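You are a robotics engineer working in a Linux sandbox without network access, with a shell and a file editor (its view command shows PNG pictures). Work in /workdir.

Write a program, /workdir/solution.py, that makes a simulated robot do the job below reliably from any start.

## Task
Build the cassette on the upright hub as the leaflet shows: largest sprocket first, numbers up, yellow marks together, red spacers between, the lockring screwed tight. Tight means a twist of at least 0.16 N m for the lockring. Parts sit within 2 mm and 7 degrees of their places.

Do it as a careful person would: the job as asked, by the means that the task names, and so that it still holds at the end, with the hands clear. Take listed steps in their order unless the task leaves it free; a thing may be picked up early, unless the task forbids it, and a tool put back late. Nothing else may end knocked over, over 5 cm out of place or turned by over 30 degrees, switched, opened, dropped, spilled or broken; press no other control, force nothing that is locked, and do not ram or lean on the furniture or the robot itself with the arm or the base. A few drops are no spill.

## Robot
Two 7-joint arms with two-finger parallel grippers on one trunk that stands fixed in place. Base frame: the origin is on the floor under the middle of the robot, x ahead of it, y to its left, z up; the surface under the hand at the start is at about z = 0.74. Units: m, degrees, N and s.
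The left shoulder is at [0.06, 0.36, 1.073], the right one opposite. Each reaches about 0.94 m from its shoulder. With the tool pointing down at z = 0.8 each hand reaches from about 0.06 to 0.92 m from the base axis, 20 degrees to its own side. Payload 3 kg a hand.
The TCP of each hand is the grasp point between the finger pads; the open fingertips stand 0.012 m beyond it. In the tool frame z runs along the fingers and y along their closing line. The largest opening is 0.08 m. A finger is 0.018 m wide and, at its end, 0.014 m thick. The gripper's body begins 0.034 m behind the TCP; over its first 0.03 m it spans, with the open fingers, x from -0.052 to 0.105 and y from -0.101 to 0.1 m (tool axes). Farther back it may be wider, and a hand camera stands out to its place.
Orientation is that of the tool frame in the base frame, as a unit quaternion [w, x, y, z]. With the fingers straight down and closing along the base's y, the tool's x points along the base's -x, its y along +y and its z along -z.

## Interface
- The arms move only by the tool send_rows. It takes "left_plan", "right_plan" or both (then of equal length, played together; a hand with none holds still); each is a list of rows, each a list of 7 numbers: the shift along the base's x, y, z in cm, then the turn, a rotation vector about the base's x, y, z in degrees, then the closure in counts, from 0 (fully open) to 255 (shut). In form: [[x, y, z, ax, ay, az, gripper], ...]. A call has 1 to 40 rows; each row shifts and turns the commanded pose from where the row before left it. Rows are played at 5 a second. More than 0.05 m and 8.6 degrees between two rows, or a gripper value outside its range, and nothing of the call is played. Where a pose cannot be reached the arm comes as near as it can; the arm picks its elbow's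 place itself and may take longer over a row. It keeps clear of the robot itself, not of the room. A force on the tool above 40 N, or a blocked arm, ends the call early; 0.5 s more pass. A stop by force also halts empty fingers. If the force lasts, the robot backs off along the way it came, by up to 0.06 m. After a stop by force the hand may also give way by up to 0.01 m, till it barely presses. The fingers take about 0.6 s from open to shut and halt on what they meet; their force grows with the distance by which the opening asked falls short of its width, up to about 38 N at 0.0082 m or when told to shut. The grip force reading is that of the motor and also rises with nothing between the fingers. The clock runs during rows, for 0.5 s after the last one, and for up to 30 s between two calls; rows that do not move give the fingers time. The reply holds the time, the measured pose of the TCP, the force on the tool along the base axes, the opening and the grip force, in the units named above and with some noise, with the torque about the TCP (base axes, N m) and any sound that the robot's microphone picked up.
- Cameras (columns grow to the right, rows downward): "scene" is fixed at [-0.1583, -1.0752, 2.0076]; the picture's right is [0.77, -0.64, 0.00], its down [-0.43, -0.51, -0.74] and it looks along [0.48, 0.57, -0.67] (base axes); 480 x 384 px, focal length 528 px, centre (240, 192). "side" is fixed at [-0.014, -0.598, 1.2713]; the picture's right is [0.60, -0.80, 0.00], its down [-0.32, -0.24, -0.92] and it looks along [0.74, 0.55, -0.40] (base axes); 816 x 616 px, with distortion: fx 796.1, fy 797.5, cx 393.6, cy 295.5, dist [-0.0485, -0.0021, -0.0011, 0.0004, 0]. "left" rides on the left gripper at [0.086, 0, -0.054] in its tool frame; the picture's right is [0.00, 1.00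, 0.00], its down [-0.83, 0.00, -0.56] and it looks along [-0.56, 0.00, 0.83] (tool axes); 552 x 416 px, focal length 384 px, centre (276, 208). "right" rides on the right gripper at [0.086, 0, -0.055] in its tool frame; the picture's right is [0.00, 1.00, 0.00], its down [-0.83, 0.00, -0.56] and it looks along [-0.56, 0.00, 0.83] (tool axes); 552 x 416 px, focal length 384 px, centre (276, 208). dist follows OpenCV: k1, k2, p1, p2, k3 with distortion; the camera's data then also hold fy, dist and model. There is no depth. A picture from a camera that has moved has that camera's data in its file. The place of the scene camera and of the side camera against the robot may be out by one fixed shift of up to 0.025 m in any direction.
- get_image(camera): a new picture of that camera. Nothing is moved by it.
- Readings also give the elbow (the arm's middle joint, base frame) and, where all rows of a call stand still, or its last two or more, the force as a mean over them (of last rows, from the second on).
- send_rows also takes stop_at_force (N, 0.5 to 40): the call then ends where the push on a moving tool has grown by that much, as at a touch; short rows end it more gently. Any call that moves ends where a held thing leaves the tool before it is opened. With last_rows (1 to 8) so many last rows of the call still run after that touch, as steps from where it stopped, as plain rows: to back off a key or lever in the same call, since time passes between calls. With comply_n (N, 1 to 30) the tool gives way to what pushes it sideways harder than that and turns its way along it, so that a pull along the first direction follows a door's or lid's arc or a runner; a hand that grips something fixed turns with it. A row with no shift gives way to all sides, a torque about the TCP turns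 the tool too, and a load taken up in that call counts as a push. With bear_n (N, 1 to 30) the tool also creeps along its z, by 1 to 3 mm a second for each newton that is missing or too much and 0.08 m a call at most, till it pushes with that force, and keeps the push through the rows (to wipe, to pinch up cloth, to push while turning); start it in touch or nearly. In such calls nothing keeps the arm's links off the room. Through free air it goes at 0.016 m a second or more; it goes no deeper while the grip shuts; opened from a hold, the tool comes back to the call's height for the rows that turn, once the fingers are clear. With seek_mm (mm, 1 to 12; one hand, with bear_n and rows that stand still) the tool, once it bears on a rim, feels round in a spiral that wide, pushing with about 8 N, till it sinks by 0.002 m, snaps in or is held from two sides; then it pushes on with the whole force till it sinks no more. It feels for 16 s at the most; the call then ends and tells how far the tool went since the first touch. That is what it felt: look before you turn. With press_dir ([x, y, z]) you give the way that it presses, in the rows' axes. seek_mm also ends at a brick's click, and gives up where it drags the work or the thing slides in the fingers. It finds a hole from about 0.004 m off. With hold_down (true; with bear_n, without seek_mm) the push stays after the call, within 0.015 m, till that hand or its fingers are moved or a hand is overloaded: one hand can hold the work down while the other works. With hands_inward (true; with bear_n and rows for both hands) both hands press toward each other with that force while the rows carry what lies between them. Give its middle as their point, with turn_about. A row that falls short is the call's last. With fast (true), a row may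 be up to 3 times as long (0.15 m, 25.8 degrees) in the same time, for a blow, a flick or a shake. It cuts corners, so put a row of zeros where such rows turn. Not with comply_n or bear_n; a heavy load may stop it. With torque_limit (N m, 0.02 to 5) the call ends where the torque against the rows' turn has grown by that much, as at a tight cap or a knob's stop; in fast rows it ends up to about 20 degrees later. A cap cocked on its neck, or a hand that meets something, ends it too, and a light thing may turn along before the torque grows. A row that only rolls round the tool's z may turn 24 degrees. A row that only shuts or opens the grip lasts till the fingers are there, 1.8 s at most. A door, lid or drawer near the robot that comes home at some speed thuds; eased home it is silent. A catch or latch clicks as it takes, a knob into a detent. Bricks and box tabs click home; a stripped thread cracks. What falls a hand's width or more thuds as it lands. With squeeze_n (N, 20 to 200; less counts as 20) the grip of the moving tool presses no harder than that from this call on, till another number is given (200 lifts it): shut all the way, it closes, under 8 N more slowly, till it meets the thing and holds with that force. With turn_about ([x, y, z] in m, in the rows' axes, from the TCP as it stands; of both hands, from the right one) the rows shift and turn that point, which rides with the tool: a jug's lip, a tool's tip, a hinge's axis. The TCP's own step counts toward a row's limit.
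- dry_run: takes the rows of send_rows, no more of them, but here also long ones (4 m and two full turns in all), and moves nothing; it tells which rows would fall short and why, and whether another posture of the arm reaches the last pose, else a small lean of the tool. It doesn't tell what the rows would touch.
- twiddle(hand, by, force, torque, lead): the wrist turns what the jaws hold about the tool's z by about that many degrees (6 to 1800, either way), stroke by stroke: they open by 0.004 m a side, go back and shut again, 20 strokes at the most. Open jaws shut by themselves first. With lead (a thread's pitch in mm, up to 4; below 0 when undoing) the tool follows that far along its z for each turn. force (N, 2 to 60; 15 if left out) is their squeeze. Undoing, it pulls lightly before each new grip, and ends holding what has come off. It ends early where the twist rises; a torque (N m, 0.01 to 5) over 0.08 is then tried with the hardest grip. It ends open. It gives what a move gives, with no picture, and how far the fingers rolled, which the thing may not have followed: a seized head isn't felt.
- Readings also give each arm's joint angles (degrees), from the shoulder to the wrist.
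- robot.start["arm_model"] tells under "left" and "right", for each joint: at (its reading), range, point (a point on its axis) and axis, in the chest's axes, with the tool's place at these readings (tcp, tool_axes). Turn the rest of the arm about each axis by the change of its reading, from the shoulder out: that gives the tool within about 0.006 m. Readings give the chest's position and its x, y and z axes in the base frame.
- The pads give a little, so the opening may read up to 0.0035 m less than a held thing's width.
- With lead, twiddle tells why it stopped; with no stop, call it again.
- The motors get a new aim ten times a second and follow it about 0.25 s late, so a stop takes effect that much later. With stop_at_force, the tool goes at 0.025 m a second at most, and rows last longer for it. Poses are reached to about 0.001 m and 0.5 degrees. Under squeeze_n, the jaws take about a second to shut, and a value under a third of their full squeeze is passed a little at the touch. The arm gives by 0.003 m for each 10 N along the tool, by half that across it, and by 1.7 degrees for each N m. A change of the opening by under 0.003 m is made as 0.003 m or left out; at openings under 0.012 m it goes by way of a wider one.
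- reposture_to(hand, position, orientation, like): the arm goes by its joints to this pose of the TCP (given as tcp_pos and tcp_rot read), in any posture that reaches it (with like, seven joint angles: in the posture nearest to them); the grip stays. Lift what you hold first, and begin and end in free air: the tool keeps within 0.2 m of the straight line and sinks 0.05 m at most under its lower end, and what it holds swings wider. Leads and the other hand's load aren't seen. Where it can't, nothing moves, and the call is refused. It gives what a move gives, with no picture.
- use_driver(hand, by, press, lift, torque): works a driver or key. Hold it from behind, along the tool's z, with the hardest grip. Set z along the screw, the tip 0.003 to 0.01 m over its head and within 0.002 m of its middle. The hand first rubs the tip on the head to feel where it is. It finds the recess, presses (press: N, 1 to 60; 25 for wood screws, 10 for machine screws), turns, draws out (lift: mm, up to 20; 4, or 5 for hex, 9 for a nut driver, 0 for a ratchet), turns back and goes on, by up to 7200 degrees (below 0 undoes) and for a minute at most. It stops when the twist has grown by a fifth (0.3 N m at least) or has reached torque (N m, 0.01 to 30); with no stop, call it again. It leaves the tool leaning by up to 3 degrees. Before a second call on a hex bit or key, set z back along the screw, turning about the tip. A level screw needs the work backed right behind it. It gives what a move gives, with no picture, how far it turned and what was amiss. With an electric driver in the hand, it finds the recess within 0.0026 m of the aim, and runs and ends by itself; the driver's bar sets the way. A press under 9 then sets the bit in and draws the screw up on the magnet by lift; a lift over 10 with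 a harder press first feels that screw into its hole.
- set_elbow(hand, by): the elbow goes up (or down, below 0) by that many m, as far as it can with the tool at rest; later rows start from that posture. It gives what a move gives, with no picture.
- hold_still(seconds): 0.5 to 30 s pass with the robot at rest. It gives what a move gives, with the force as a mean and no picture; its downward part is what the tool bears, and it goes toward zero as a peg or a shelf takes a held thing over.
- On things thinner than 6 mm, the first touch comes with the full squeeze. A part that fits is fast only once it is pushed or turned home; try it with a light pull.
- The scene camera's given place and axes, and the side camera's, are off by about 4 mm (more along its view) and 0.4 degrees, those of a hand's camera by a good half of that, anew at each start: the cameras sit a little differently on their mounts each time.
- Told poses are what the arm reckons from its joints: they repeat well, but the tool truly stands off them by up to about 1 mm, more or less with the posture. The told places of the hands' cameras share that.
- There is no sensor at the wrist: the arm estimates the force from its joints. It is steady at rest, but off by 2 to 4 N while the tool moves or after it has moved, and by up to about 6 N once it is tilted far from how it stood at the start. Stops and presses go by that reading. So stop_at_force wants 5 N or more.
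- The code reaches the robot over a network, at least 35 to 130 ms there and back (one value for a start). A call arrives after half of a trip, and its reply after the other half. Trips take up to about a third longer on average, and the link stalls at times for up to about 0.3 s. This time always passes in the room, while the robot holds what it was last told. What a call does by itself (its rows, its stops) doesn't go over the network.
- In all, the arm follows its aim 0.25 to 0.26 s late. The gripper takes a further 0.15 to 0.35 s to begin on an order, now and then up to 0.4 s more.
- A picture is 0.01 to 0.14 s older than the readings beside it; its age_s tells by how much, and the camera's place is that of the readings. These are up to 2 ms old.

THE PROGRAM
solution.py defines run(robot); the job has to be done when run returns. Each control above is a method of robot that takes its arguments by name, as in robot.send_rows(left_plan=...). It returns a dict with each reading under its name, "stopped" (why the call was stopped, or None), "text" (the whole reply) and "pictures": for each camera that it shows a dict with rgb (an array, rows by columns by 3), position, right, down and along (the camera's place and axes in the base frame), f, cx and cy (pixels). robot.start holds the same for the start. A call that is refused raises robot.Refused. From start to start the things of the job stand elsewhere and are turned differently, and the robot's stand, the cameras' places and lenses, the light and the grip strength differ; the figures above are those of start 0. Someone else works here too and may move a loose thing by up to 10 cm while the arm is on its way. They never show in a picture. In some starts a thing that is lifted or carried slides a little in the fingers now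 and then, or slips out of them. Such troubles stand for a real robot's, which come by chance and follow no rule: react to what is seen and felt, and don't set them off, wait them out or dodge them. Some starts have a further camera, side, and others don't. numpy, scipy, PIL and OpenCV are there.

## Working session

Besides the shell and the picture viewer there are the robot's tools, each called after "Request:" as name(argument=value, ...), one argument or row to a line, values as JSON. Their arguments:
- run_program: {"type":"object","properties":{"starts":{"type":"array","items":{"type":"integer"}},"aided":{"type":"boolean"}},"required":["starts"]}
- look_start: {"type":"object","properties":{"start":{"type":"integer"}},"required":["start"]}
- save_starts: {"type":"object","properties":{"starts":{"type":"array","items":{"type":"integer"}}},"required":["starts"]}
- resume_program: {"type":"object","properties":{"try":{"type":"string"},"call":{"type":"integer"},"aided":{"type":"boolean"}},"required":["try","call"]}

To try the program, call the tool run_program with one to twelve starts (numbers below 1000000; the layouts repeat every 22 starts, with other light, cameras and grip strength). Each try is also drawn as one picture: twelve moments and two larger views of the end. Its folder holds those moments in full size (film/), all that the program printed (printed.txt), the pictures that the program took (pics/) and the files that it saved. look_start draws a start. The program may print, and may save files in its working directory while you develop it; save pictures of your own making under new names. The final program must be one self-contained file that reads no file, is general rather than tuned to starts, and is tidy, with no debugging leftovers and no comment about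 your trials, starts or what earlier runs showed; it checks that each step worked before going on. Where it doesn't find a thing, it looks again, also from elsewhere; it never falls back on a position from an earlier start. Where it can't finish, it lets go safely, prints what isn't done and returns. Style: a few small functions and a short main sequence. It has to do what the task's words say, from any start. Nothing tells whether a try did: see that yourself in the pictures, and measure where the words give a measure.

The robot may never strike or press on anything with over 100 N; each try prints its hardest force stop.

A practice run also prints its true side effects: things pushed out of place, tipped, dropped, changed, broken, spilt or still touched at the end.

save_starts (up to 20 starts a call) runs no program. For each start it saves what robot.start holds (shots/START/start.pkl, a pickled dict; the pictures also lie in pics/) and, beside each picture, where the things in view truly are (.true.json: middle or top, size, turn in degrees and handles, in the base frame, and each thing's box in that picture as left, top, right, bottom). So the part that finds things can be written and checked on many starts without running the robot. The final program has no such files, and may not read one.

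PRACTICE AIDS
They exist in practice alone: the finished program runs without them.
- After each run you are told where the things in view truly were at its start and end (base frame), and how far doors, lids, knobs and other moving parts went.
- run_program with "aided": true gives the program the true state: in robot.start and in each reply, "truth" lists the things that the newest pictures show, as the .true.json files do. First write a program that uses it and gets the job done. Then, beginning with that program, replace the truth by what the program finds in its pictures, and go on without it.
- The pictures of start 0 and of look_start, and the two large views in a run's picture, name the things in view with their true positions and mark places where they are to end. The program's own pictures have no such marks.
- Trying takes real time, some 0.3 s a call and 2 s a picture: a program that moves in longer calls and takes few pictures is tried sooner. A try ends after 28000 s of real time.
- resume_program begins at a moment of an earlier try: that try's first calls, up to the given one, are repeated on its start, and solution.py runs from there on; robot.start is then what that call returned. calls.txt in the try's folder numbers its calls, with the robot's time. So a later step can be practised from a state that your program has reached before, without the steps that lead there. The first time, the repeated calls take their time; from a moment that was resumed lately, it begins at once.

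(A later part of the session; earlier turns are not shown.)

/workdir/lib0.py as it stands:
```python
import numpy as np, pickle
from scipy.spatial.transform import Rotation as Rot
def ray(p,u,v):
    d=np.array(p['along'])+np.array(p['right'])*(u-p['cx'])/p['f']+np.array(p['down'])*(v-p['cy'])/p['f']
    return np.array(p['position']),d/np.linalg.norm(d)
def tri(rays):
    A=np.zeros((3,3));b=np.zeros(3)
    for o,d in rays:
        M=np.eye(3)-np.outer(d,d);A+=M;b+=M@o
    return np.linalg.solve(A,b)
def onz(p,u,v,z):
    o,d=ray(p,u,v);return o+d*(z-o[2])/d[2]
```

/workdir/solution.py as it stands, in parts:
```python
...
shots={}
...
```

Request:
run_program(
  starts=[0],
)

```text
start 0: the program ran to its end; ended at 68 s after 56 calls; force stops 0; side effects: none; picture: runs/003_start0/film.png
truly, at the start (base frame, m): cassette sprocket middle [0.845, 0.318, 0.775], turned -73.0 degrees; cassette sprocket middle [0.832, 0.158, 0.775], turned -73.0 degrees; cassette sprocket middle [0.722, 0.355, 0.775], turned -93.0 degrees; cassette sprocket middle [0.714, 0.25, 0.775], turned -109.0 degrees; cassette sprocket middle [0.706, 0.138, 0.775], turned -126.0 degrees; spacer ring middle [0.624, 0.357, 0.775], turned -94.0 degrees; spacer ring middle [0.618, 0.282, 0.775], turned -94.0 degrees; spacer ring middle [0.613, 0.208, 0.775], turned -94.0 degrees; spacer ring middle [0.607, 0.133, 0.775], turned -94.0 degrees; cassette sprocket middle [0.817, -0.209, 0.775], turned -99.0 degrees; cassette sprocket middle [0.816, -0.369, 0.775], turned -97.0 degrees; cassette sprocket middle [0.686, -0.218, 0.775], turned -122.0 degrees; cassette sprocket middle [0.691, -0.358, 0.775], turned -122.0 degrees; spacer ring middle [0.595, -0.175, 0.775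], turned -90.0 degrees; spacer ring middle [0.594, -0.25, 0.775], turned -90.0 degrees; spacer ring middle [0.593, -0.325, 0.775], turned -90.0 degrees
truly, at the end (base frame, m): cassette sprocket middle [0.845, 0.318, 0.775], turned -73.0 degrees; cassette sprocket middle [0.832, 0.158, 0.775], turned -73.0 degrees; cassette sprocket middle [0.722, 0.355, 0.775], turned -93.0 degrees; cassette sprocket middle [0.714, 0.25, 0.775], turned -109.0 degrees; cassette sprocket middle [0.706, 0.138, 0.775], turned -126.0 degrees; spacer ring middle [0.624, 0.357, 0.775], turned -94.0 degrees; spacer ring middle [0.618, 0.282, 0.775], turned -94.0 degrees; spacer ring middle [0.613, 0.208, 0.775], turned -94.0 degrees; spacer ring middle [0.607, 0.133, 0.775], turned -94.0 degrees; cassette sprocket middle [0.817, -0.209, 0.775], turned -99.0 degrees; cassette sprocket middle [0.816, -0.369, 0.775], turned -97.0 degrees; cassette sprocket middle [0.686, -0.218, 0.775], turned -122.0 degrees; cassette sprocket middle [0.691, -0.358, 0.775], turned -122.0 degrees; spacer ring middle [0.595, -0.175, 0.775], turned -90.0 degrees; spacer ring middle [0.594, -0.25, 0.775], turned -90.0 degrees; spacer ring middle [0.593, -0.325, 0.775], turned -90.0 degrees
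0.11 -0.05  0.01] None t 0.26
snap s18 0.27
left go [0.7419 0.355  0.8423] err [ 0.   0.4 -0.3] [ 0.34  0.29 -0.04] None t 0.28
snap s12 1.6
left go [0.6379 0.282  0.8423] err [ 0.1 -1.   0. ] [ 0.01 -0.07  0.11] None t 0.29
snap ssp 0.33
left go [0.6243 0.282  0.8188] err [0.3 0.5 0.7] [-0.2   0.04 -0.16] None t 0.32
snap spside 0.29
left go [0.55 0.35 1.1 ] err [-0.6  0.1  0. ] [ 0.   -0.34  0.  ] None t 0.45
right go [ 0.8178 -0.369   0.8451] err [-0.8 -0.5  0.1] [0.   0.11 0.  ] None t 0.54
snap s26 0.36
right go [ 0.8188 -0.209   0.8451] err [ 0.4  0.7 -0.2] [0. 0. 0.] None t 0.33
snap s24 0.28
right go [ 0.7059 -0.218   0.8423] err [-0.3 -0.7  0.8] [ 0.23 -0.18 -0.03] None t 0.27
snap s20 0.29
right go [ 0.7109 -0.358   0.8423] err [ 0.5  0.1 -0.8] [-0.24  0.06 -0.08] None t 0.3
snap s16 0.31
right go [ 0.6  -0.2   1.05] err [0.1 0.3 0.7] [0.   0.23 0.23] None t 0.46
right go [ 0.7856 -0.014   0.9453] err [-0.4 -0.3 -0.5] [ 0.   -0.11 -0.46] None t 0.5
snap hub0 0.37
right go [ 0.769  -0.014   0.9489] err [1.  0.5 0.9] [0.05 0.08 0.36] None t 0.3
snap hub1 0.27
right go [0.7763 0.0021 0.9453] err [-1.   0.1 -1.4] [-0.2  -0.11  0.  ] None t 0.42
snap hub2 0.29
right go [ 0.7763 -0.0301  0.9453] err [1.4 0.6 1. ] [-0.21 -0.14 -0.1 ] None t 0.69
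snap hub3 0.34
right go [0.7606 0.0035 0.9453] err [-0.9 -0.2  1.2] [-0.04 -0.25 -0.05] None t 0.9
snap hub4 0.36
right go [ 0.6  -0.1   1.05] err [ 0.4 -0.2 -0.5] [ 0.   -0.11  0.23] None t 0.63
right go [ 0.66  -0.014  0.95 ] err [-0.5  0.2 -0.3] [ 0.27 -0.03  0.24] None t 0.36
right go [ 0.72  -0.014  0.915] err [ 0.  -0.6 -0.1] [-0.04  0.33  0.11] None t 0.28
snap hubside 0.31
right go [ 0.6  -0.1   1.05] err [-0.5  0.5  0.1] [-0.11 -0.34  0.  ] None t 0.37
right go [ 0.6592 -0.033   0.7864] err [-0.1 -0.3 -0.9] [-0.11 -0.02  0.01] None t 0.38
snap lock0 0.31
right go [ 0.6393 -0.033   0.7936] err [0.  0.4 0.8] [ 0.16  0.18 -0.33] None t 0.3
snap lock1 0.27
right go [ 0.55 -0.15  1.  ] err [ 0.  -0.1  0.1] [ 0.   -0.23  0.34] None t 0.39
right go [ 0.55 -0.1   1.  ] err [-0.6 -0.3  0.4] [0.05 0.09 0.07] None t 0.45
left go [0.55 0.1  1.05] err [ 1.  -0.6 -0.5] [ 0.49  0.   -0.  ] None t 0.6
snap f0 0.32
left go [0.55 0.05 1.06] err [0.5 0.7 0. ] [-0.11 -0.25 -0.04] None t 0.29
snap f1 0.36
snap f2 0.27
right go [ 0.55 -0.1   1.  ] err [0.1 0.8 0. ] [0.05 0.12 0.23] None t 0.31
snap f3 0.33
snap f4 0.25
right go [ 0.55 -0.1   1.  ] err [ 0.3 -0.7 -0.2] [ 0.05  0.04 -0.25] None t 0.29
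snap f5 0.3
snap f6 0.27
```

```bash
cd /workdir; cat >> lib0.py <<'EOF'
import cv2
from PIL import Image
def rect(p,c,z,half,res):
    """top view: image x = -y base?, keep as the hand camera: right=+y, down=+x"""
    n=int(2*half/res);g=(np.arange(n)-n/2+.5)*res
    Y,X=np.meshgrid(g+c[1],g+c[0])
    D=np.stack([X,Y,np.full_like(X,z)],-1)-p['position']
    w=D@p['along'];u=p['cx']+p['f']*(D@p['right'])/w;v=p['cy']+p['f']*(D@p['down'])/w
    return cv2.remap(p['rgb'],u.astype(np.float32),v.astype(np.float32),cv2.INTER_CUBIC)
def sheet(ims,cols,name):
    h=max(i.shape[0] for i in ims);w=max(i.shape[1] for i in ims)
    W=np.zeros((h*((len(ims)+cols-1)//cols),w*cols,3),np.uint8)
    for k,i in enumerate(ims):
        if i.ndim==2:i=np.dstack([i]*3)
        W[k//cols*h:k//cols*h+i.shape[0],k%cols*w:k%cols*w+i.shape[1]]=i
    Image.fromarray(W).save(name)
EOF
python3 -c "
from lib0 import *
s=pickle.load(open('runs/003_start0/shots.pkl','rb'))
pos={28:(.845,.318),26:(.816,-.369),24:(.817,-.209),22:(.832,.158),20:(.686,-.218),18:(.714,.25),16:(.691,-.358),14:(.706,.138),12:(.722,.355)}
sheet([rect(s[f's{n}']['pictures'],c,.776,.0625,.00025) for n,c in pos.items()],3,'v/a.png')
sheet([s[n]['pictures']['rgb'] for n in ['hub0','hub1','hub2','hub3','hub4','hubside','lock0','lock1','spside']],3,'v/b.png')
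sheet([s[n]['pictures']['rgb'] for n in ['f0','f1','f2','f3','f4','f6']],3,'v/c.png')
"
```

```text
(no output)
```

View /workdir/v/a.png

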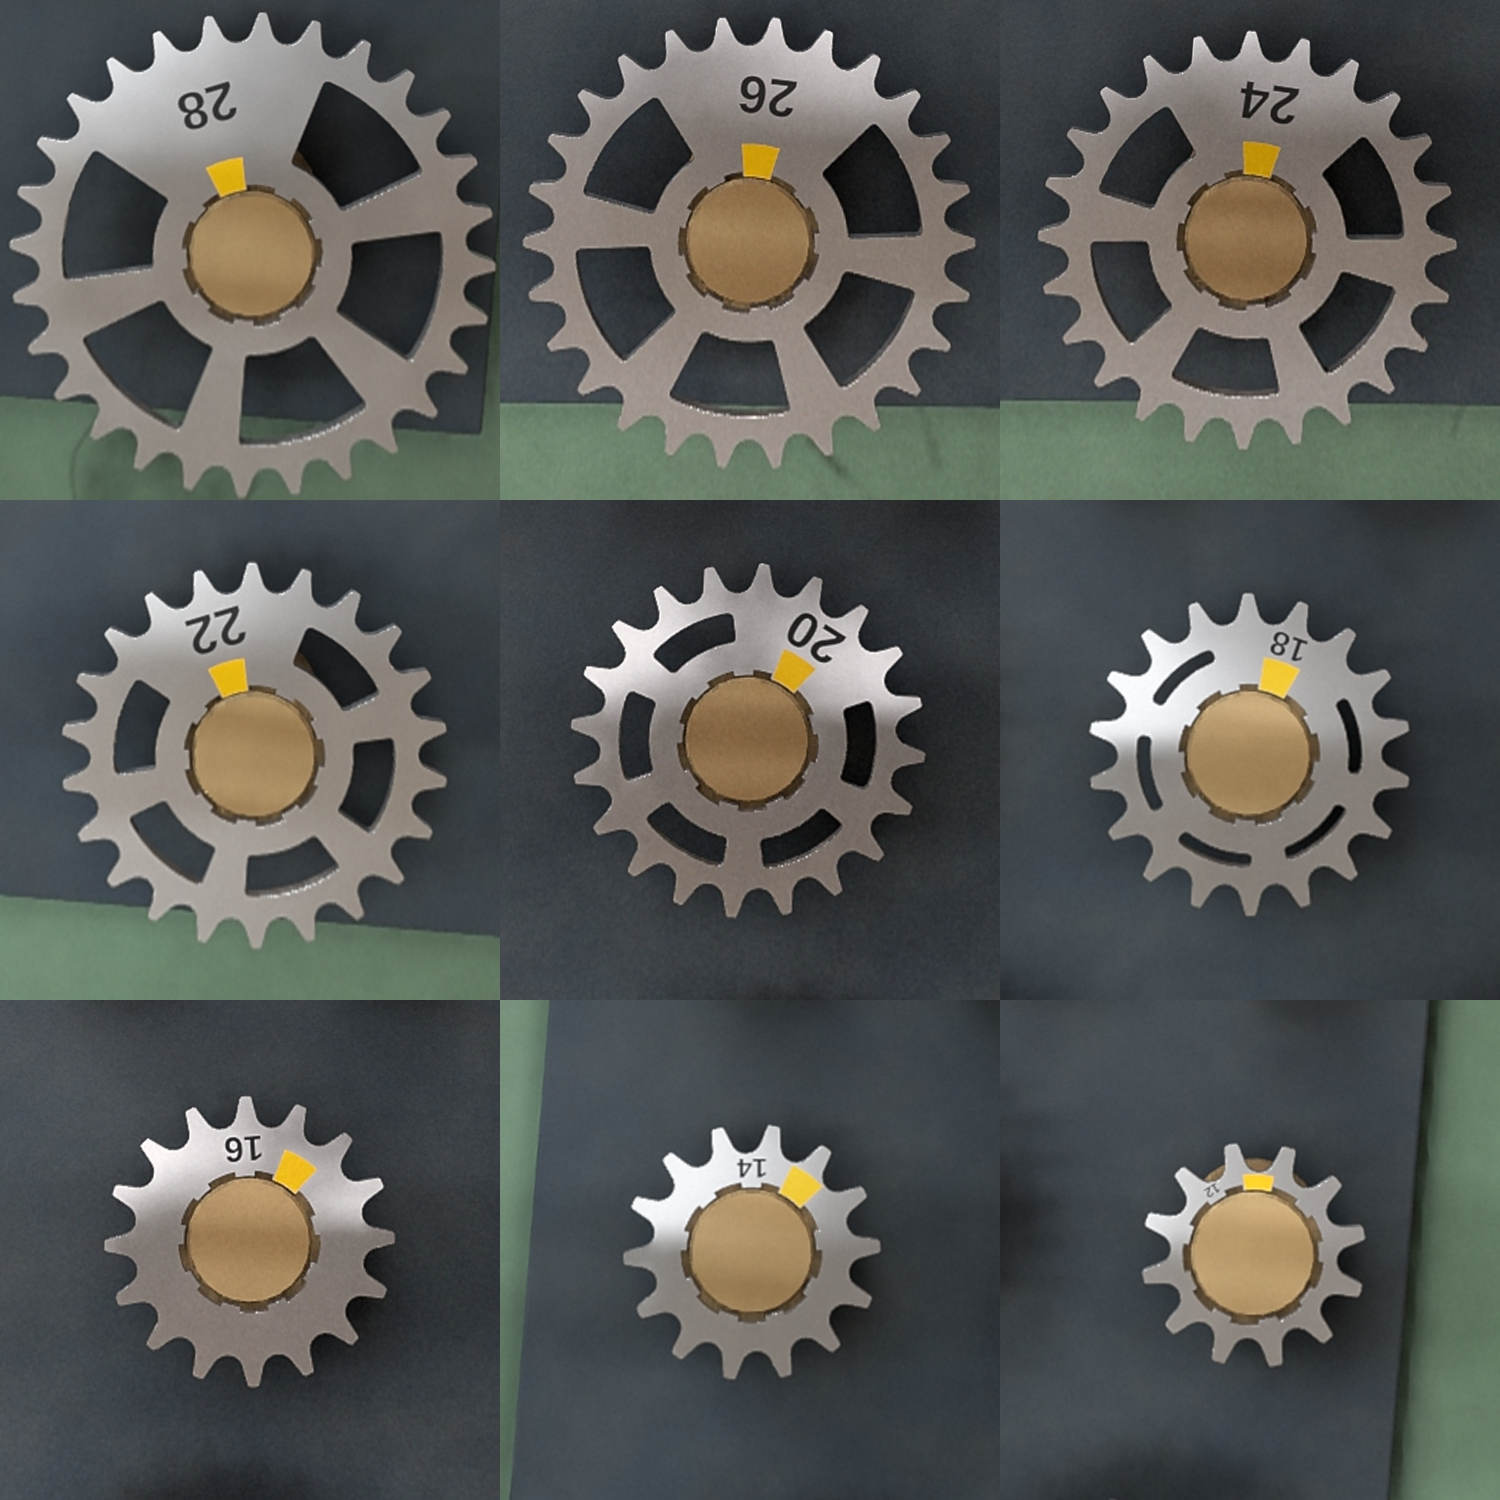

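View /workdir/v/b.png

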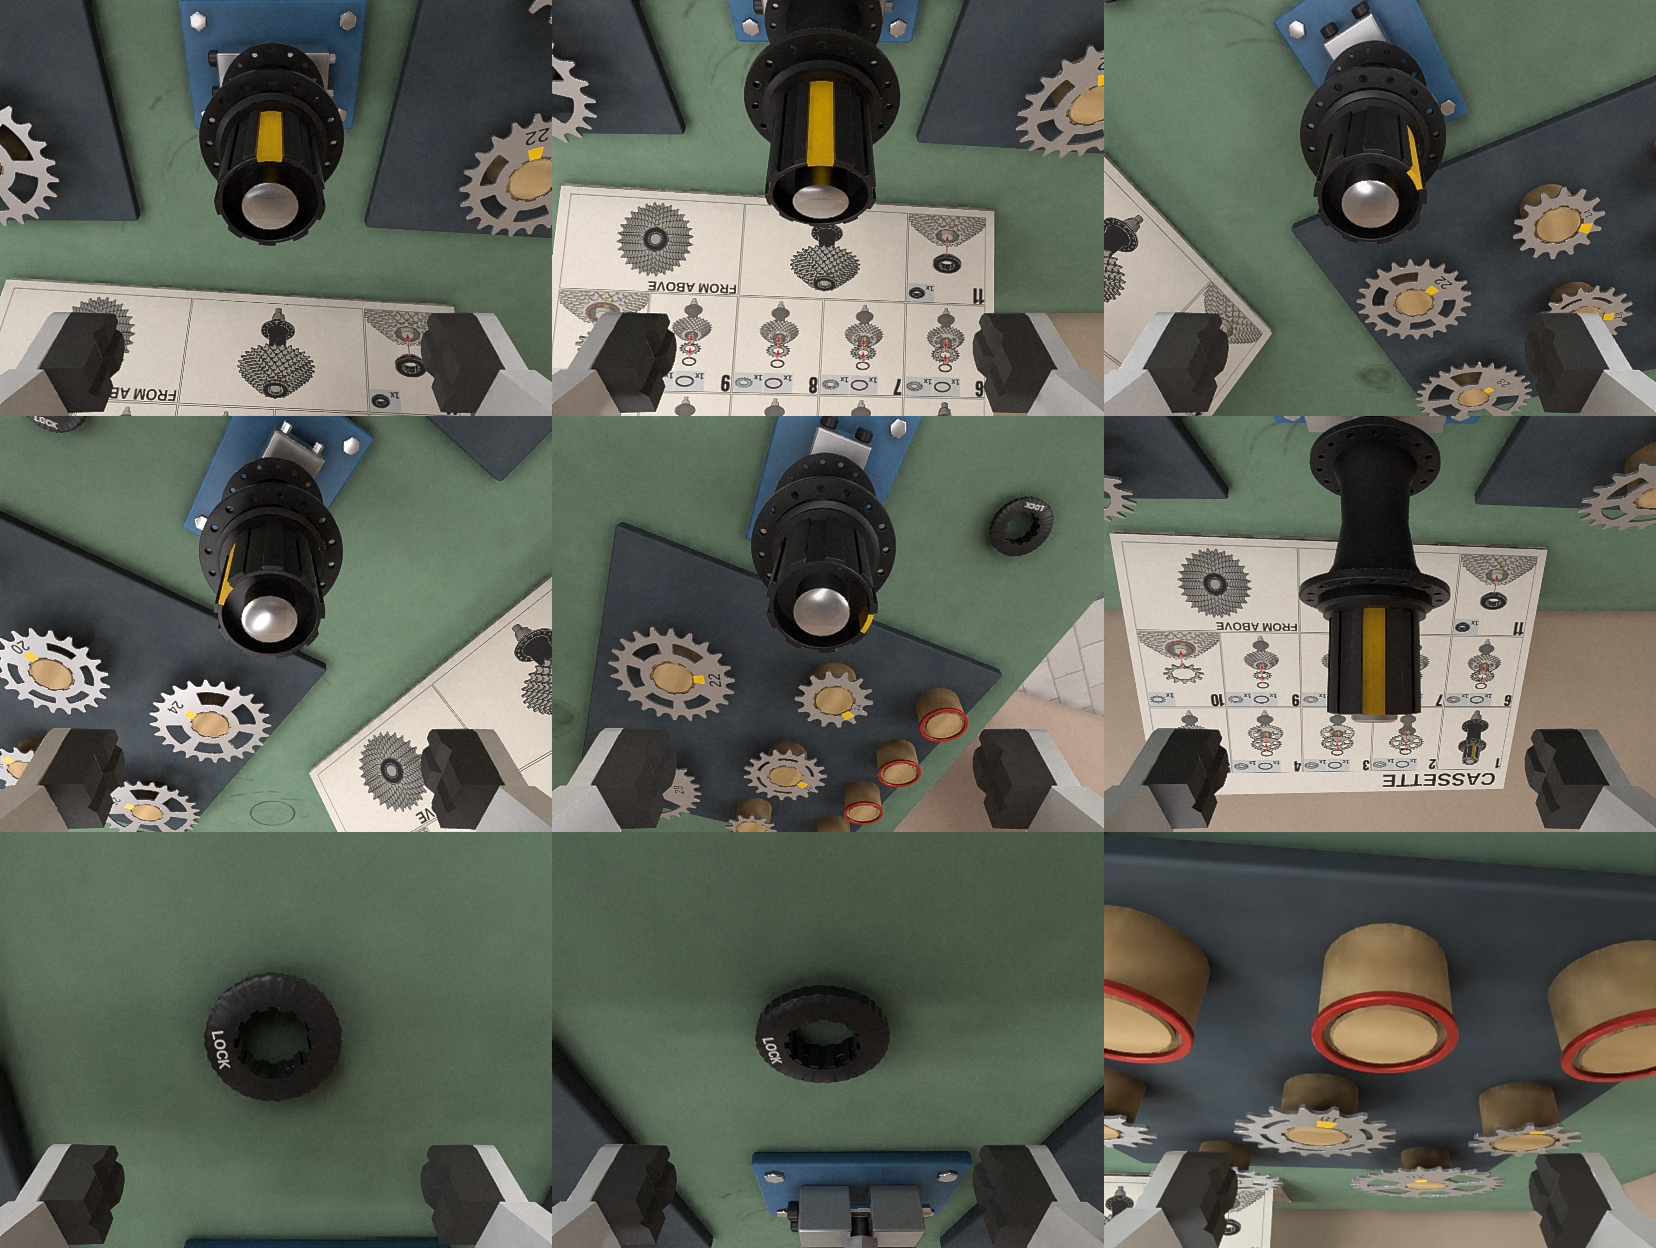

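View /workdir/v/c.png

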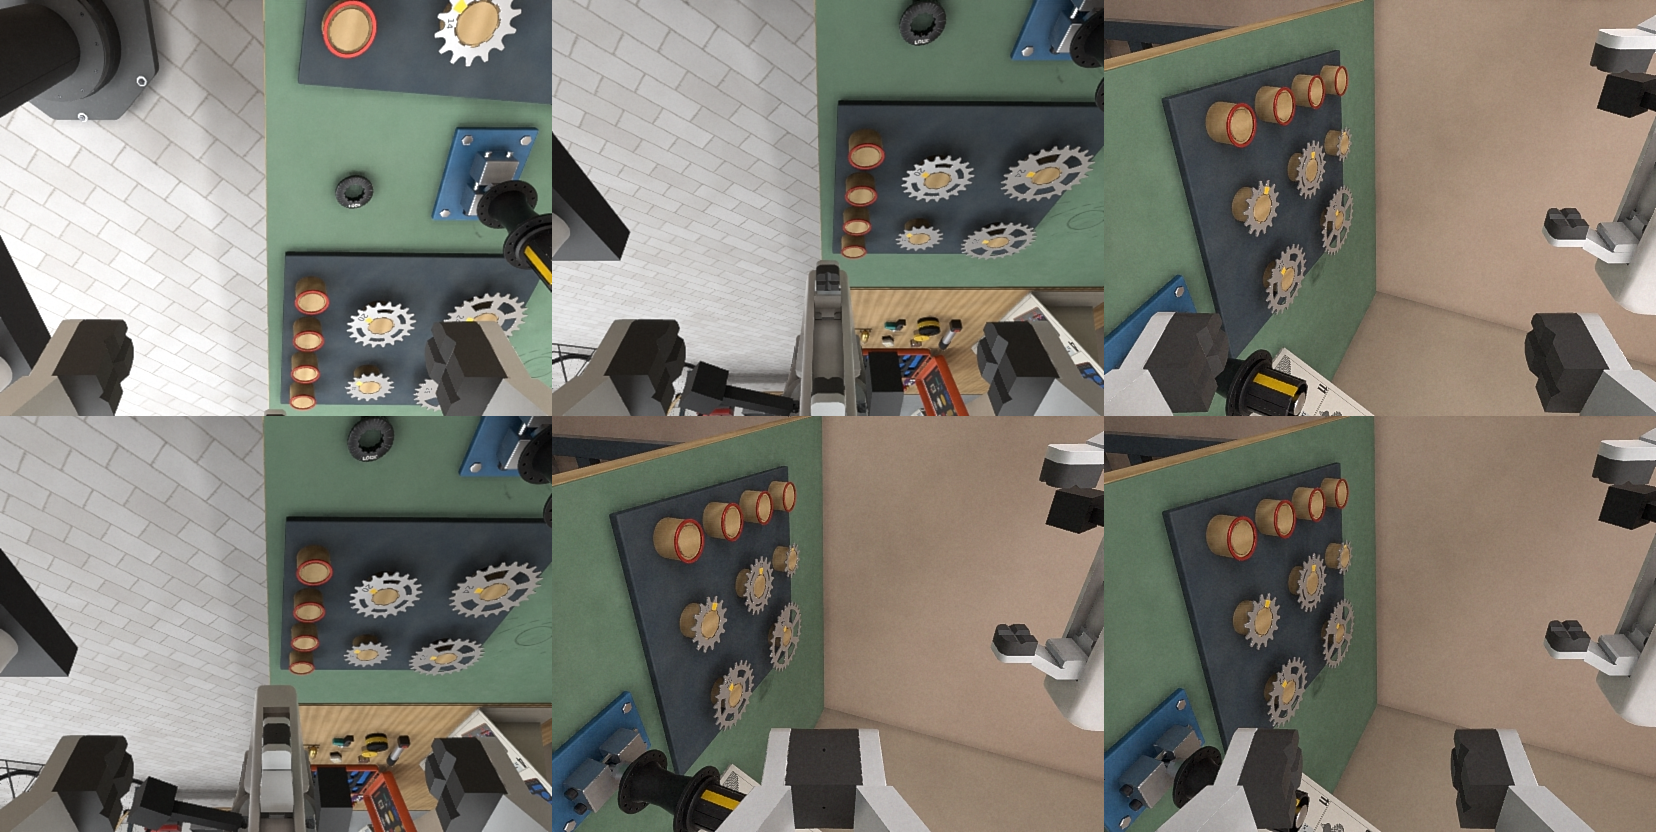

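```bash
cd /workdir; cat > core0.py <<'EOF'
import numpy as np, pickle, time
from scipy.spatial.transform import Rotation as Rot
np.set_printoptions(suppress=True,linewidth=160)
def U(a): return np.array([np.cos(np.radians(a)),np.sin(np.radians(a)),0.])
Z=np.array([0,0,1.])
def ori(psi,tau):
    t=np.radians(tau);x=np.sin(t)*Z+np.cos(t)*U(psi);z=-np.cos(t)*Z+np.sin(t)*U(psi)
    return Rot.from_matrix(np.column_stack([x,np.cross(z,x),z]))
def counts(w): return float(np.clip(255*(1-w/0.08),0,255))
shots={}
class Arm:
    def __init__(s,robot,side):
        s.r=robot;s.side=side;s.last=robot.start;s.grip=0
    def pose(s):
        q=s.last[s.side+'_tcp_rot']
        return np.array(s.last[s.side+'_tcp_pos']),Rot.from_quat([q[1],q[2],q[3],q[0]])
    def send(s,rows,**kw):
        s.last=s.r.send_rows(**{s.side+'_plan':[[float(x) for x in r] for r in rows]},**kw)
        return s.last
    def info(s):
        l=s.last;k=s.side
        return f"F {l[k+'_wrist_force']} T {l[k+'_ft_torque']} w {l[k+'_gripper_width']} ff {l[k+'_finger_force']} {l['stopped'] or ''}"
    def go(s,p,R=None,grip=None,step=0.04,rest=1,say=True,**kw):
        q,Q=s.pose()
        R=Q if R is None else R
        if grip is not None:s.grip=grip
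        p=np.array(p,float)
        d=p-q;w=(R*Q.inv()).as_rotvec(degrees=True)
        n=int(max(1,np.ceil(np.linalg.norm(d)/step),np.ceil(np.linalg.norm(w)/8)))
        s.send([[*(d*100/n),*(w/n),s.grip]]*n+[[0,0,0,0,0,0,s.grip]]*rest,**kw)
        q,Q=s.pose()
        if say:print(s.side,'go',p.round(4),'err',((q-p)*1000).round(1),(Q*R.inv()).as_rotvec(degrees=True).round(2),s.info())
        return s.last
    def jaw(s,w,n=5,**kw):
        s.grip=counts(w);s.send([[0,0,0,0,0,0,s.grip]]*n,**kw);print(s.side,'jaw',w,s.info())
    def flip(s,p):
        s.go(p,ori(90 if s.side=='left' else 270,0),say=False);s.go(p,ori(0,10),say=False)
    def snap(s,name,cam=None):
        cam=cam or s.side
        r=s.r.get_image(camera=cam)
        shots[name]=dict(r['pictures'][cam],tcp=s.pose()[0],R=s.pose()[1].as_matrix(),truth=r.get('truth'),width=s.last[s.side+'_gripper_width'])
        return r
def save(): pickle.dump(shots,open('shots.pkl','wb'))
def spr(truth,n):
    for t in truth:
        if 'sprocket' in t['name'] and abs(t['size'][0]-(0.007+0.004*n))<0.002: return t
EOF
cat > e1.py <<'EOF'
def chord(arm,n,span,tau,over,dip=0.004):
    t=spr(arm.r.start['truth'],n);c=np.array(t['centre']);mark=t['yaw']-90
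    pitch=360/n;Rt=0.0127/2/np.sin(np.pi/n)+0.003
    tooth0=t['yaw']+pitch/2
    axes=[tooth0+pitch*(k+(span%2)/2) for k in range(-2*n,2*n)]
    ax=min(axes,key=lambda a:abs(a-180));psi=ax-180
    al=np.radians(span*pitch/2)
    d=Rt*np.cos(al);half=Rt*np.sin(al)
    print('==== chord',n,span,'psi',round(psi,1),'d',round(d,4),'width',round(2*half,4))
    R=ori(psi,tau)
    # far bottom edge of the finger lies `over` past the tooth tip
    edge=c-U(psi)*(d-over)-Z*dip
    p=edge-R.apply([0.009,0,0.012])
    arm.go(p+Z*0.05,R,grip=0);arm.go(p-U(psi)*0.03+Z*0.01,R,say=False);arm.go(p-U(psi)*0.03,R);arm.go(p-U(psi)*0.015,R)
    arm.snap(f'{n}a')
    arm.jaw(min(0.08,2*half+0.005))
    arm.go(p,R,step=0.004);arm.go(p,R);arm.snap(f'{n}b')
    arm.jaw(0,n=8);r=arm.snap(f'{n}c');print(spr(r['truth'],n))
    arm.go(p+Z*0.02,R,step=0.004);r=arm.snap(f'{n}d');print(spr(r['truth'],n))
    arm.last=arm.r.hold_still(seconds=5);r=arm.snap(f'{n}e');print(spr(r['truth'],n),arm.info())
    arm.go(p+Z*0.0005,R,step=0.004);arm.jaw(min(0.08,2*half+0.005));arm.go(p-U(psi)*0.015,R,step=.004);arm.go(p+Z*0.06,R)
def run(robot):
    L,Rr=Arm(robot,'left'),Arm(robot,'right')
    L.flip([0.6,0.3,1.0]);Rr.flip([0.6,-0.3,1.0])
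    chord(Rr,20,6,10,0.005)
    chord(Rr,24,6,10,0.005)
    chord(Rr,26,6,10,0.005)
    chord(L,22,6,10,0.005)
    chord(L,28,5,10,0.005)
    save()
EOF
cat core0.py e1.py > solution.py
```

```text
(no output)
```

Request:
run_program(
  starts=[0],
  aided=true,
)

```text
start 0: the program ran to its end; ended at 148 s after 99 calls; force stops 0; side effects: none; picture: runs/004_start0/film.png
truly, at the start (base frame, m): cassette sprocket middle [0.845, 0.318, 0.775], turned -73.0 degrees; cassette sprocket middle [0.832, 0.158, 0.775], turned -73.0 degrees; cassette sprocket middle [0.722, 0.355, 0.775], turned -93.0 degrees; cassette sprocket middle [0.714, 0.25, 0.775], turned -109.0 degrees; cassette sprocket middle [0.706, 0.138, 0.775], turned -126.0 degrees; spacer ring middle [0.624, 0.357, 0.775], turned -94.0 degrees; spacer ring middle [0.618, 0.282, 0.775], turned -94.0 degrees; spacer ring middle [0.613, 0.208, 0.775], turned -94.0 degrees; spacer ring middle [0.607, 0.133, 0.775], turned -94.0 degrees; cassette sprocket middle [0.817, -0.209, 0.775], turned -99.0 degrees; cassette sprocket middle [0.816, -0.369, 0.775], turned -97.0 degrees; cassette sprocket middle [0.686, -0.218, 0.775], turned -122.0 degrees; cassette sprocket middle [0.691, -0.358, 0.775], turned -122.0 degrees; spacer ring middle [0.595, -0.175, 0.775], turned -90.0 degrees; spacer ring middle [0.594, -0.25, 0.775], turned -90.0 degrees; spacer ring middle [0.593, -0.325, 0.775], turned -90.0 degrees
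truly, at the end (base frame, m): cassette sprocket middle [0.855, 0.318, 0.776], turned -77.0 degrees; cassette sprocket middle [0.854, 0.158, 0.774], turned -59.0 degrees; cassette sprocket middle [0.742, 0.353, 0.772], turned -94.0 degrees; cassette sprocket middle [0.738, 0.252, 0.772], turned -112.0 degrees; cassette sprocket middle [0.722, 0.137, 0.775], turned -124.0 degrees; spacer ring middle [0.634, 0.352, 0.775], turned -92.0 degrees; spacer ring middle [0.63, 0.278, 0.775], turned -92.0 degrees; spacer ring middle [0.627, 0.203, 0.775], turned -93.0 degrees; spacer ring middle [0.623, 0.129, 0.775], turned -93.0 degrees; cassette sprocket middle [0.84, -0.208, 0.774], turned -121.0 degrees; cassette sprocket middle [0.836, -0.369, 0.775], turned -117.0 degrees; cassette sprocket middle [0.713, -0.216, 0.773], turned -122.0 degrees; cassette sprocket middle [0.717, -0.345, 0.77], turned -129.0 degrees; spacer ring middle [0.611, -0.174, 0.775], turned -91.0 degrees; spacer ring middle [0.609, -0.25, 0.775], turned -85.0 degrees; spacer ring middle [0.608, -0.324, 0.775], turned -91.0 degrees
-0.9, 0.0, -1.3] T [-0.19, -0.22, 0.01] w 0.0 ff 29.8 
left go [0.7949 0.1576 0.7818] err [ 0.3 -0.2  0.1] [-0.04 -0.21 -0.18] F [-1.5, -0.9, 2.6] T [-0.06, -0.17, 0.18] w 0.0 ff 29.1 
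left jaw 0.07697665394050417 F [-1.3, -0.9, 2.5] T [-0.07, -0.16, 0.18] w 0.0768 ff 0.1 
left go [0.7799 0.1574 0.7813] err [-0.4 -0.1  0.7] [-0.04  0.36 -0.18] F [-0.9, -0.5, -2.2] T [-0.05, 0.03, -0.1] w 0.0768 ff 0.0 
left go [0.7949 0.1576 0.8413] err [ 0.3 -0.1 -0.8] [ 0.14 -0.1   0.41] F [-0.2, -0.7, -0.2] T [-0.11, -0.02, -0.01] w 0.0768 ff 0.0 
==== chord 28 5 psi 4.1 d 0.0506 width 0.0635
left go [0.7886 0.3139 0.8313] err [-0.2  0.7  0.4] [-0.24  0.01 -0.14] F [0.3, -1.5, 0.4] T [-0.13, -0.07, -0.13] w 0.0794 ff 0.0 
left go [0.7587 0.3118 0.7813] err [ 1.2 -0.7  7.4] [ 0.41 -0.09  0.38] F [-3.4, -3.0, 11.6] T [0.5, 0.17, 0.1] w 0.0794 ff 0.1 
left go [0.7737 0.3128 0.7813] err [-1.4  0.6 -7.7] [-0.46  0.46 -0.38] F [0.8, -0.1, 0.2] T [-0.08, 0.18, 0.07] w 0.0794 ff 0.1 
left jaw 0.06853997067323181 F [0.6, 0.3, 0.2] T [-0.15, 0.16, 0.01] w 0.0688 ff 0.0 
left go [0.7886 0.3139 0.7813] err [0.6 0.6 0.6] [-0.13  0.13 -0.13] F [-1.4, -0.2, 2.0] T [-0.43, -0.01, 0.01] w 0.0688 ff 0.0 
left go [0.7886 0.3139 0.7813] err [-0.   0.1 -0.4] [ 0.2  -0.22  0.25] F [1.1, -2.0, -0.2] T [-0.17, 0.15, 0.03] w 0.0688 ff 0.1 
left jaw 0 F [1.2, -1.9, -0.3] T [-0.17, 0.15, 0.03] w 0.0 ff 29.3 
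{'name': 'cassette sprocket', 'centre': [0.858, 0.319, 0.775], 'size': [0.119, 0.117, 0.002], 'yaw': -66.0, 'tilt': 0, 'foot_top_z': [0.774, 0.776]}
left go [0.7886 0.3139 0.8013] err [-0.5 -0.2  0.2] [-0.16  0.12  0.21] F [0.1, -0.8, 0.2] T [-0.17, 0.11, 0.09] w 0.0 ff 29.1 
{'name': 'cassette sprocket', 'centre': [0.858, 0.319, 0.775], 'size': [0.119, 0.117, 0.002], 'yaw': -66.0, 'tilt': 0, 'foot_top_z': [0.774, 0.776]}
{'name': 'cassette sprocket', 'centre': [0.858, 0.319, 0.775], 'size': [0.119, 0.117, 0.002], 'yaw': -66.0, 'tilt': 0, 'foot_top_z': [0.774, 0.776]} F [-0.1, -0.9, 0.4] T [-0.17, 0.1, 0.11] w 0.0 ff 29.3 
left go [0.7886 0.3139 0.7818] err [ 0.3 -0.  -0.6] [0.1  0.02 0.01] F [-0.2, -1.2, 2.3] T [-0.35, -0.12, 0.18] w 0.0 ff 29.1 
left jaw 0.06853997067323181 F [-0.6, -1.4, 1.7] T [-0.32, -0.12, 0.18] w 0.0684 ff 0.1 
left go [0.7737 0.3128 0.7813] err [-0.5 -0.2  0.2] [ 0.11 -0.09 -0.11] F [1.4, -0.8, -1.0] T [-0.16, 0.05, 0.11] w 0.0684 ff 0.0 
left go [0.7886 0.3139 0.8413] err [ 0.3  0.6 -0.2] [-0.25  0.12 -0.02] F [0.9, 0.6, 0.7] T [-0.31, -0.07, -0.02] w 0.0684 ff 0.2
```

```bash
cd /workdir; head -32 runs/004_start0/printed.txt | cut -c1-190; python3 -c "
from lib0 import *
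s=pickle.load(open('runs/004_start0/shots.pkl','rb'))
sheet([s[f'{n}{k}']['rgb'] for n in (20,24,28) for k in 'abc'],3,'v/a.png')"
```

```text
==== chord 20 6 psi -5.0 d 0.0256 width 0.0705
right go [ 0.6546 -0.2152  0.8313] err [ 0.3  0.5 -0.3] [0.1  0.23 0.06] F [0.7, -1.0, 0.2] T [0.1, -0.03, -0.1] w 0.0802 ff 0.0 
right go [ 0.6247 -0.2126  0.7813] err [0.  0.5 0.1] [-0.13 -0.22 -0.19] F [1.1, -0.8, 0.1] T [0.15, -0.03, -0.05] w 0.0802 ff 0.2 
right go [ 0.6396 -0.2139  0.7813] err [-0.1 -0.5  0.3] [-0.12 -0.1  -0.3 ] F [1.5, -0.9, 0.3] T [0.24, 0.15, 0.01] w 0.0802 ff 0.1 
right jaw 0.07553346377388905 F [1.6, -1.0, 0.1] T [0.24, 0.17, 0.01] w 0.076 ff 0.1 
right go [ 0.6546 -0.2152  0.7813] err [0.2 0.7 0. ] [0.09 0.12 0.06] F [0.4, -0.8, 0.7] T [0.17, -0.15, -0.08] w 0.076 ff 0.0 
right go [ 0.6546 -0.2152  0.7813] err [ 0.3 -0.7  0.1] [0.09 0.12 0.06] F [0.6, -0.9, 0.4] T [0.23, -0.16, -0.08] w 0.076 ff 0.1 
right jaw 0 F [1.5, -0.8, -0.6] T [0.21, 0.04, 0.05] w 0.0 ff 29.7 
{'name': 'cassette sprocket', 'centre': [0.703, -0.219, 0.773], 'size': [0.087, 0.085, 0.002], 'yaw': -121.0, 'tilt': 30, 'foot_top_z': [0.741, 0.804]}
right go [ 0.6546 -0.2152  0.8013] err [-0.1 -0.1 -0.4] [-0.04  0.01  0.16] F [1.2, -0.2, -0.8] T [0.06, 0.07, 0.0] w 0.0 ff 29.5 
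{'name': 'cassette sprocket', 'centre': [0.703, -0.22, 0.773], 'size': [0.087, 0.085, 0.002], 'yaw': -121.0, 'tilt': 30, 'foot_top_z': [0.741, 0.804]}
{'name': 'cassette sprocket', 'centre': [0.703, -0.22, 0.773], 'size': [0.087, 0.085, 0.002], 'yaw': -121.0, 'tilt': 30, 'foot_top_z': [0.741, 0.804]} F [1.2, -0.1, -0.8] T [0.06, 0.06, 0.0]
right go [ 0.6546 -0.2152  0.7818] err [-0.3  0.3  0.2] [-0.04  0.01  0.16] F [1.5, -0.1, 0.3] T [-0.07, 0.17, -0.03] w 0.0 ff 29.2 
right jaw 0.07553346377388905 F [1.3, -0.5, 0.0] T [0.07, 0.19, 0.04] w 0.0752 ff 0.1 
right go [ 0.6396 -0.2139  0.7813] err [ 0.1 -0.1  0.2] [-0.03  0.01  0.05] F [1.2, -0.9, -0.6] T [0.26, 0.07, -0.01] w 0.0752 ff 0.1 
right go [ 0.6546 -0.2152  0.8413] err [-0.2  0.   0. ] [-0.03  0.01  0.05] F [1.5, -1.6, 0.7] T [0.4, 0.22, -0.08] w 0.0752 ff 0.0 
==== chord 24 6 psi -1.5 d 0.0365 width 0.073
right go [ 0.7745 -0.2079  0.8313] err [-0.2 -0.3 -0.5] [ 0.37  0.24 -0.08] F [1.3, -1.1, 0.3] T [0.13, 0.15, -0.11] w 0.0802 ff 0.0 
right go [ 0.7446 -0.2071  0.7813] err [ 0.6 -1.   0.2] [ 0.14 -0.21 -0.1 ] F [0.9, -0.3, 0.2] T [0.03, 0.15, -0.01] w 0.0802 ff 0.1 
right go [ 0.7596 -0.2075  0.7813] err [-0.7  0.5 -0.2] [-0.33  0.13 -0.02] F [1.0, -0.7, -0.4] T [0.11, 0.22, 0.05] w 0.0802 ff 0.2 
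right jaw 0.07804305513519814 F [1.0, -0.7, -0.4] T [0.11, 0.21, 0.05] w 0.0802 ff 0.1 
right go [ 0.7745 -0.2079  0.7813] err [ 0.3  0.1 -0.5] [ 0.37  0.24 -0.08] F [1.3, -0.9, -1.0] T [0.18, 0.22, 0.01] w 0.0802 ff 0.0 
right go [ 0.7745 -0.2079  0.7813] err [-0.1 -0.2 -0.1] [ 0.14 -0.21 -0.1 ] F [1.1, -1.2, -0.5] T [0.32, 0.07, 0.13] w 0.0802 ff 0.0 
right jaw 0 F [-3.1, 0.3, 0.2] T [0.23, 0.18, 0.0] w 0.0 ff 19.7 
{'name': 'cassette sprocket', 'centre': [0.834, -0.211, 0.775], 'size': [0.103, 0.101, 0.002], 'yaw': -125.0, 'tilt': 0, 'foot_top_z': [0.774, 0.776]}
right go [ 0.7745 -0.2079  0.8013] err [ 2.3 -0.3  0.8] [ 0.14  0.01 -0.1 ] F [1.1, -0.3, 0.1] T [0.04, 0.12, -0.03] w 0.0 ff 19.5 
{'name': 'cassette sprocket', 'centre': [0.837, -0.21, 0.774], 'size': [0.103, 0.101, 0.002], 'yaw': -122.0, 'tilt': 27, 'foot_top_z': [0.741, 0.806]}
{'name': 'cassette sprocket', 'centre': [0.837, -0.21, 0.774], 'size': [0.103, 0.101, 0.002], 'yaw': -122.0, 'tilt': 27, 'foot_top_z': [0.741, 0.806]} F [1.2, -0.4, 0.2] T [0.04, 0.13, -0.03
right go [ 0.7745 -0.2079  0.7818] err [-0.5 -0.1  0.5] [0.09 0.01 0.47] F [1.2, -0.9, 0.4] T [0.16, 0.06, 0.07] w 0.0 ff 19.5 
right jaw 0.07804305513519814 F [1.1, -1.0, 0.5] T [0.17, 0.06, 0.07] w 0.0779 ff 0.0 
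right go [ 0.7596 -0.2075  0.7813] err [ 0.5  0.1 -0.2] [ 0.14  0.01 -0.1 ] F [0.7, -1.5, 0.8] T [0.19, 0.01, -0.05] w 0.0779 ff 0.1 
right go [ 0.7745 -0.2079  0.8413] err [-0.4  0.2 -0.1] [ 0.14  0.01 -0.1 ] F [0.7, -1.5, 0.5] T [0.1, 0.25, -0.02] w 0.0779 ff 0.1 
```

View /workdir/v/a.png

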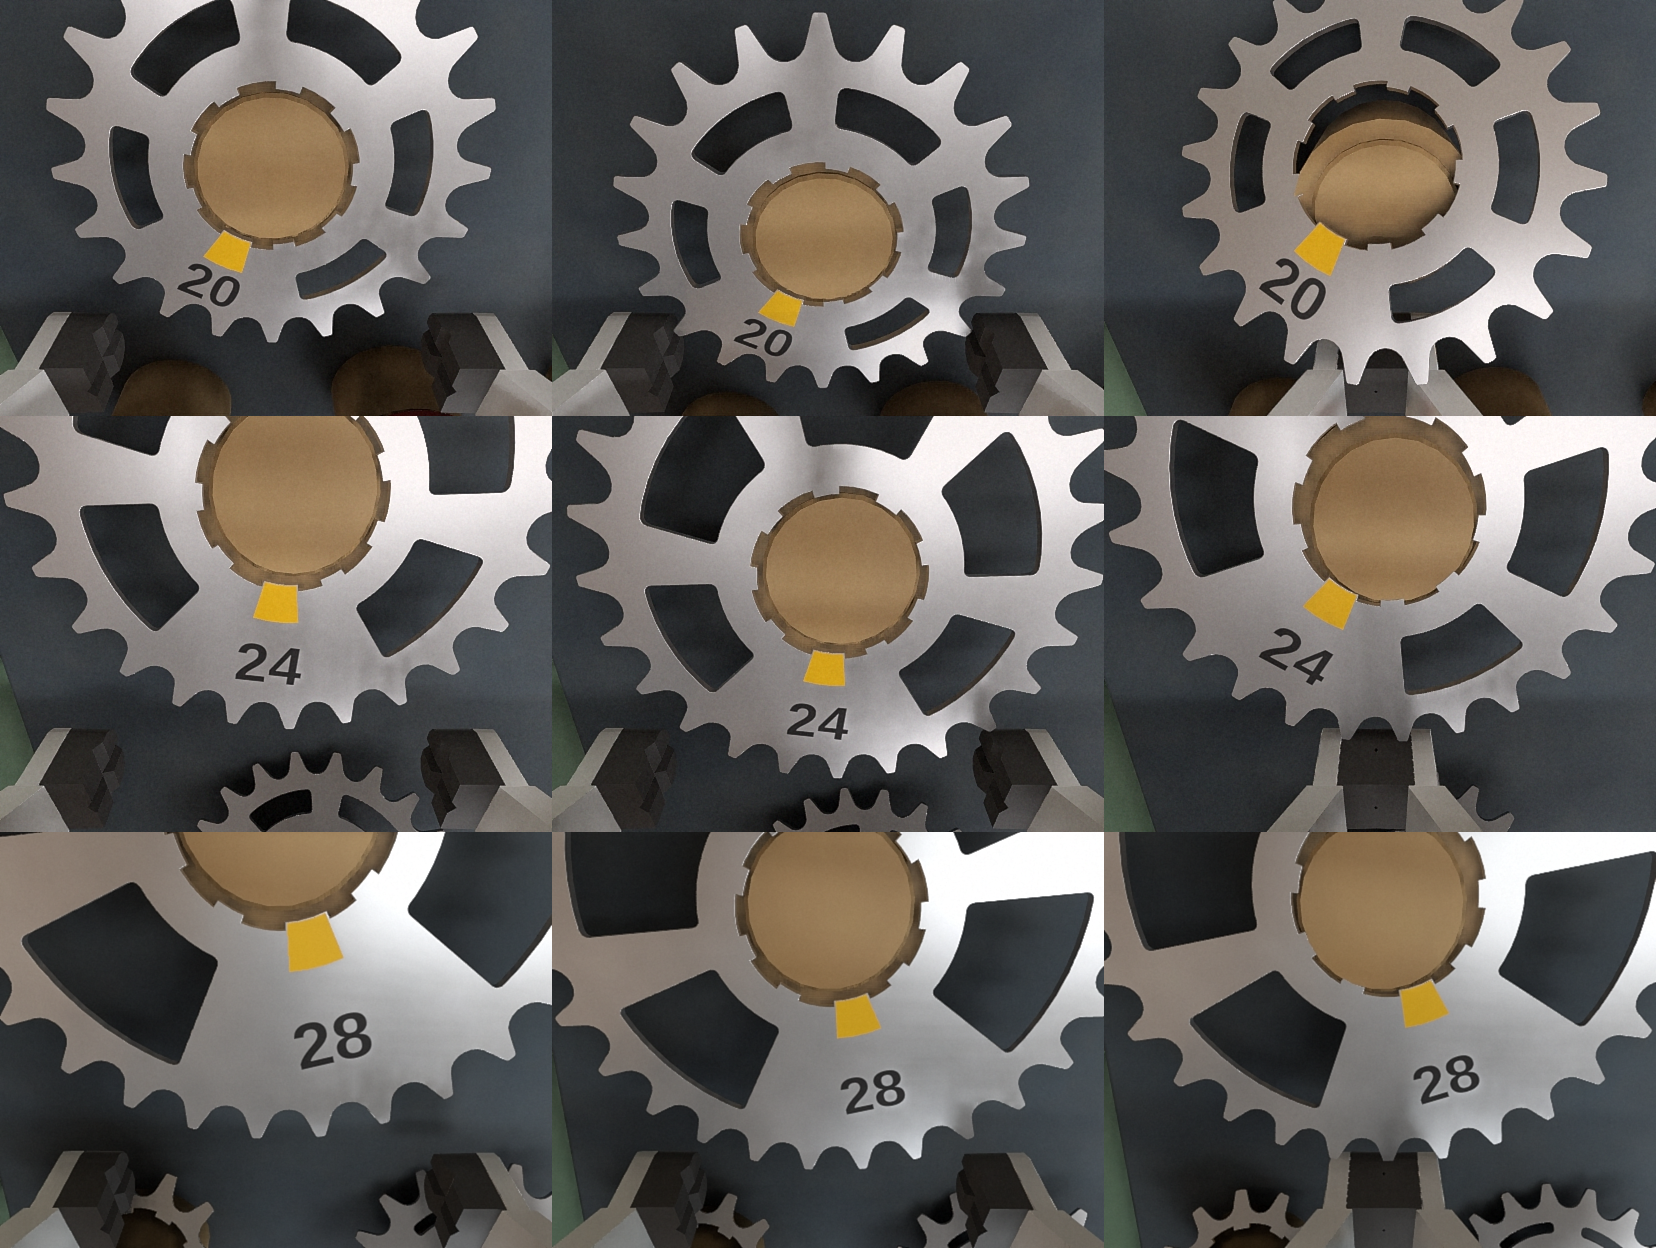

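```bash
cd /workdir; python3 -c "
from lib0 import *
s=pickle.load(open('runs/004_start0/shots.pkl','rb'))
a=rect(s['20a'],(.686,-.218),.776,.046,.0001)
s2=pickle.load(open('runs/003_start0/shots.pkl','rb'))
b=rect(s2['hub4']['pictures'],(.767,-.014),.900,.023,.00005)
b=(255*(b/255.)**0.5).astype(np.uint8)
sheet([a,b],2,'v/a.png')"
```

```text
(no output)
```

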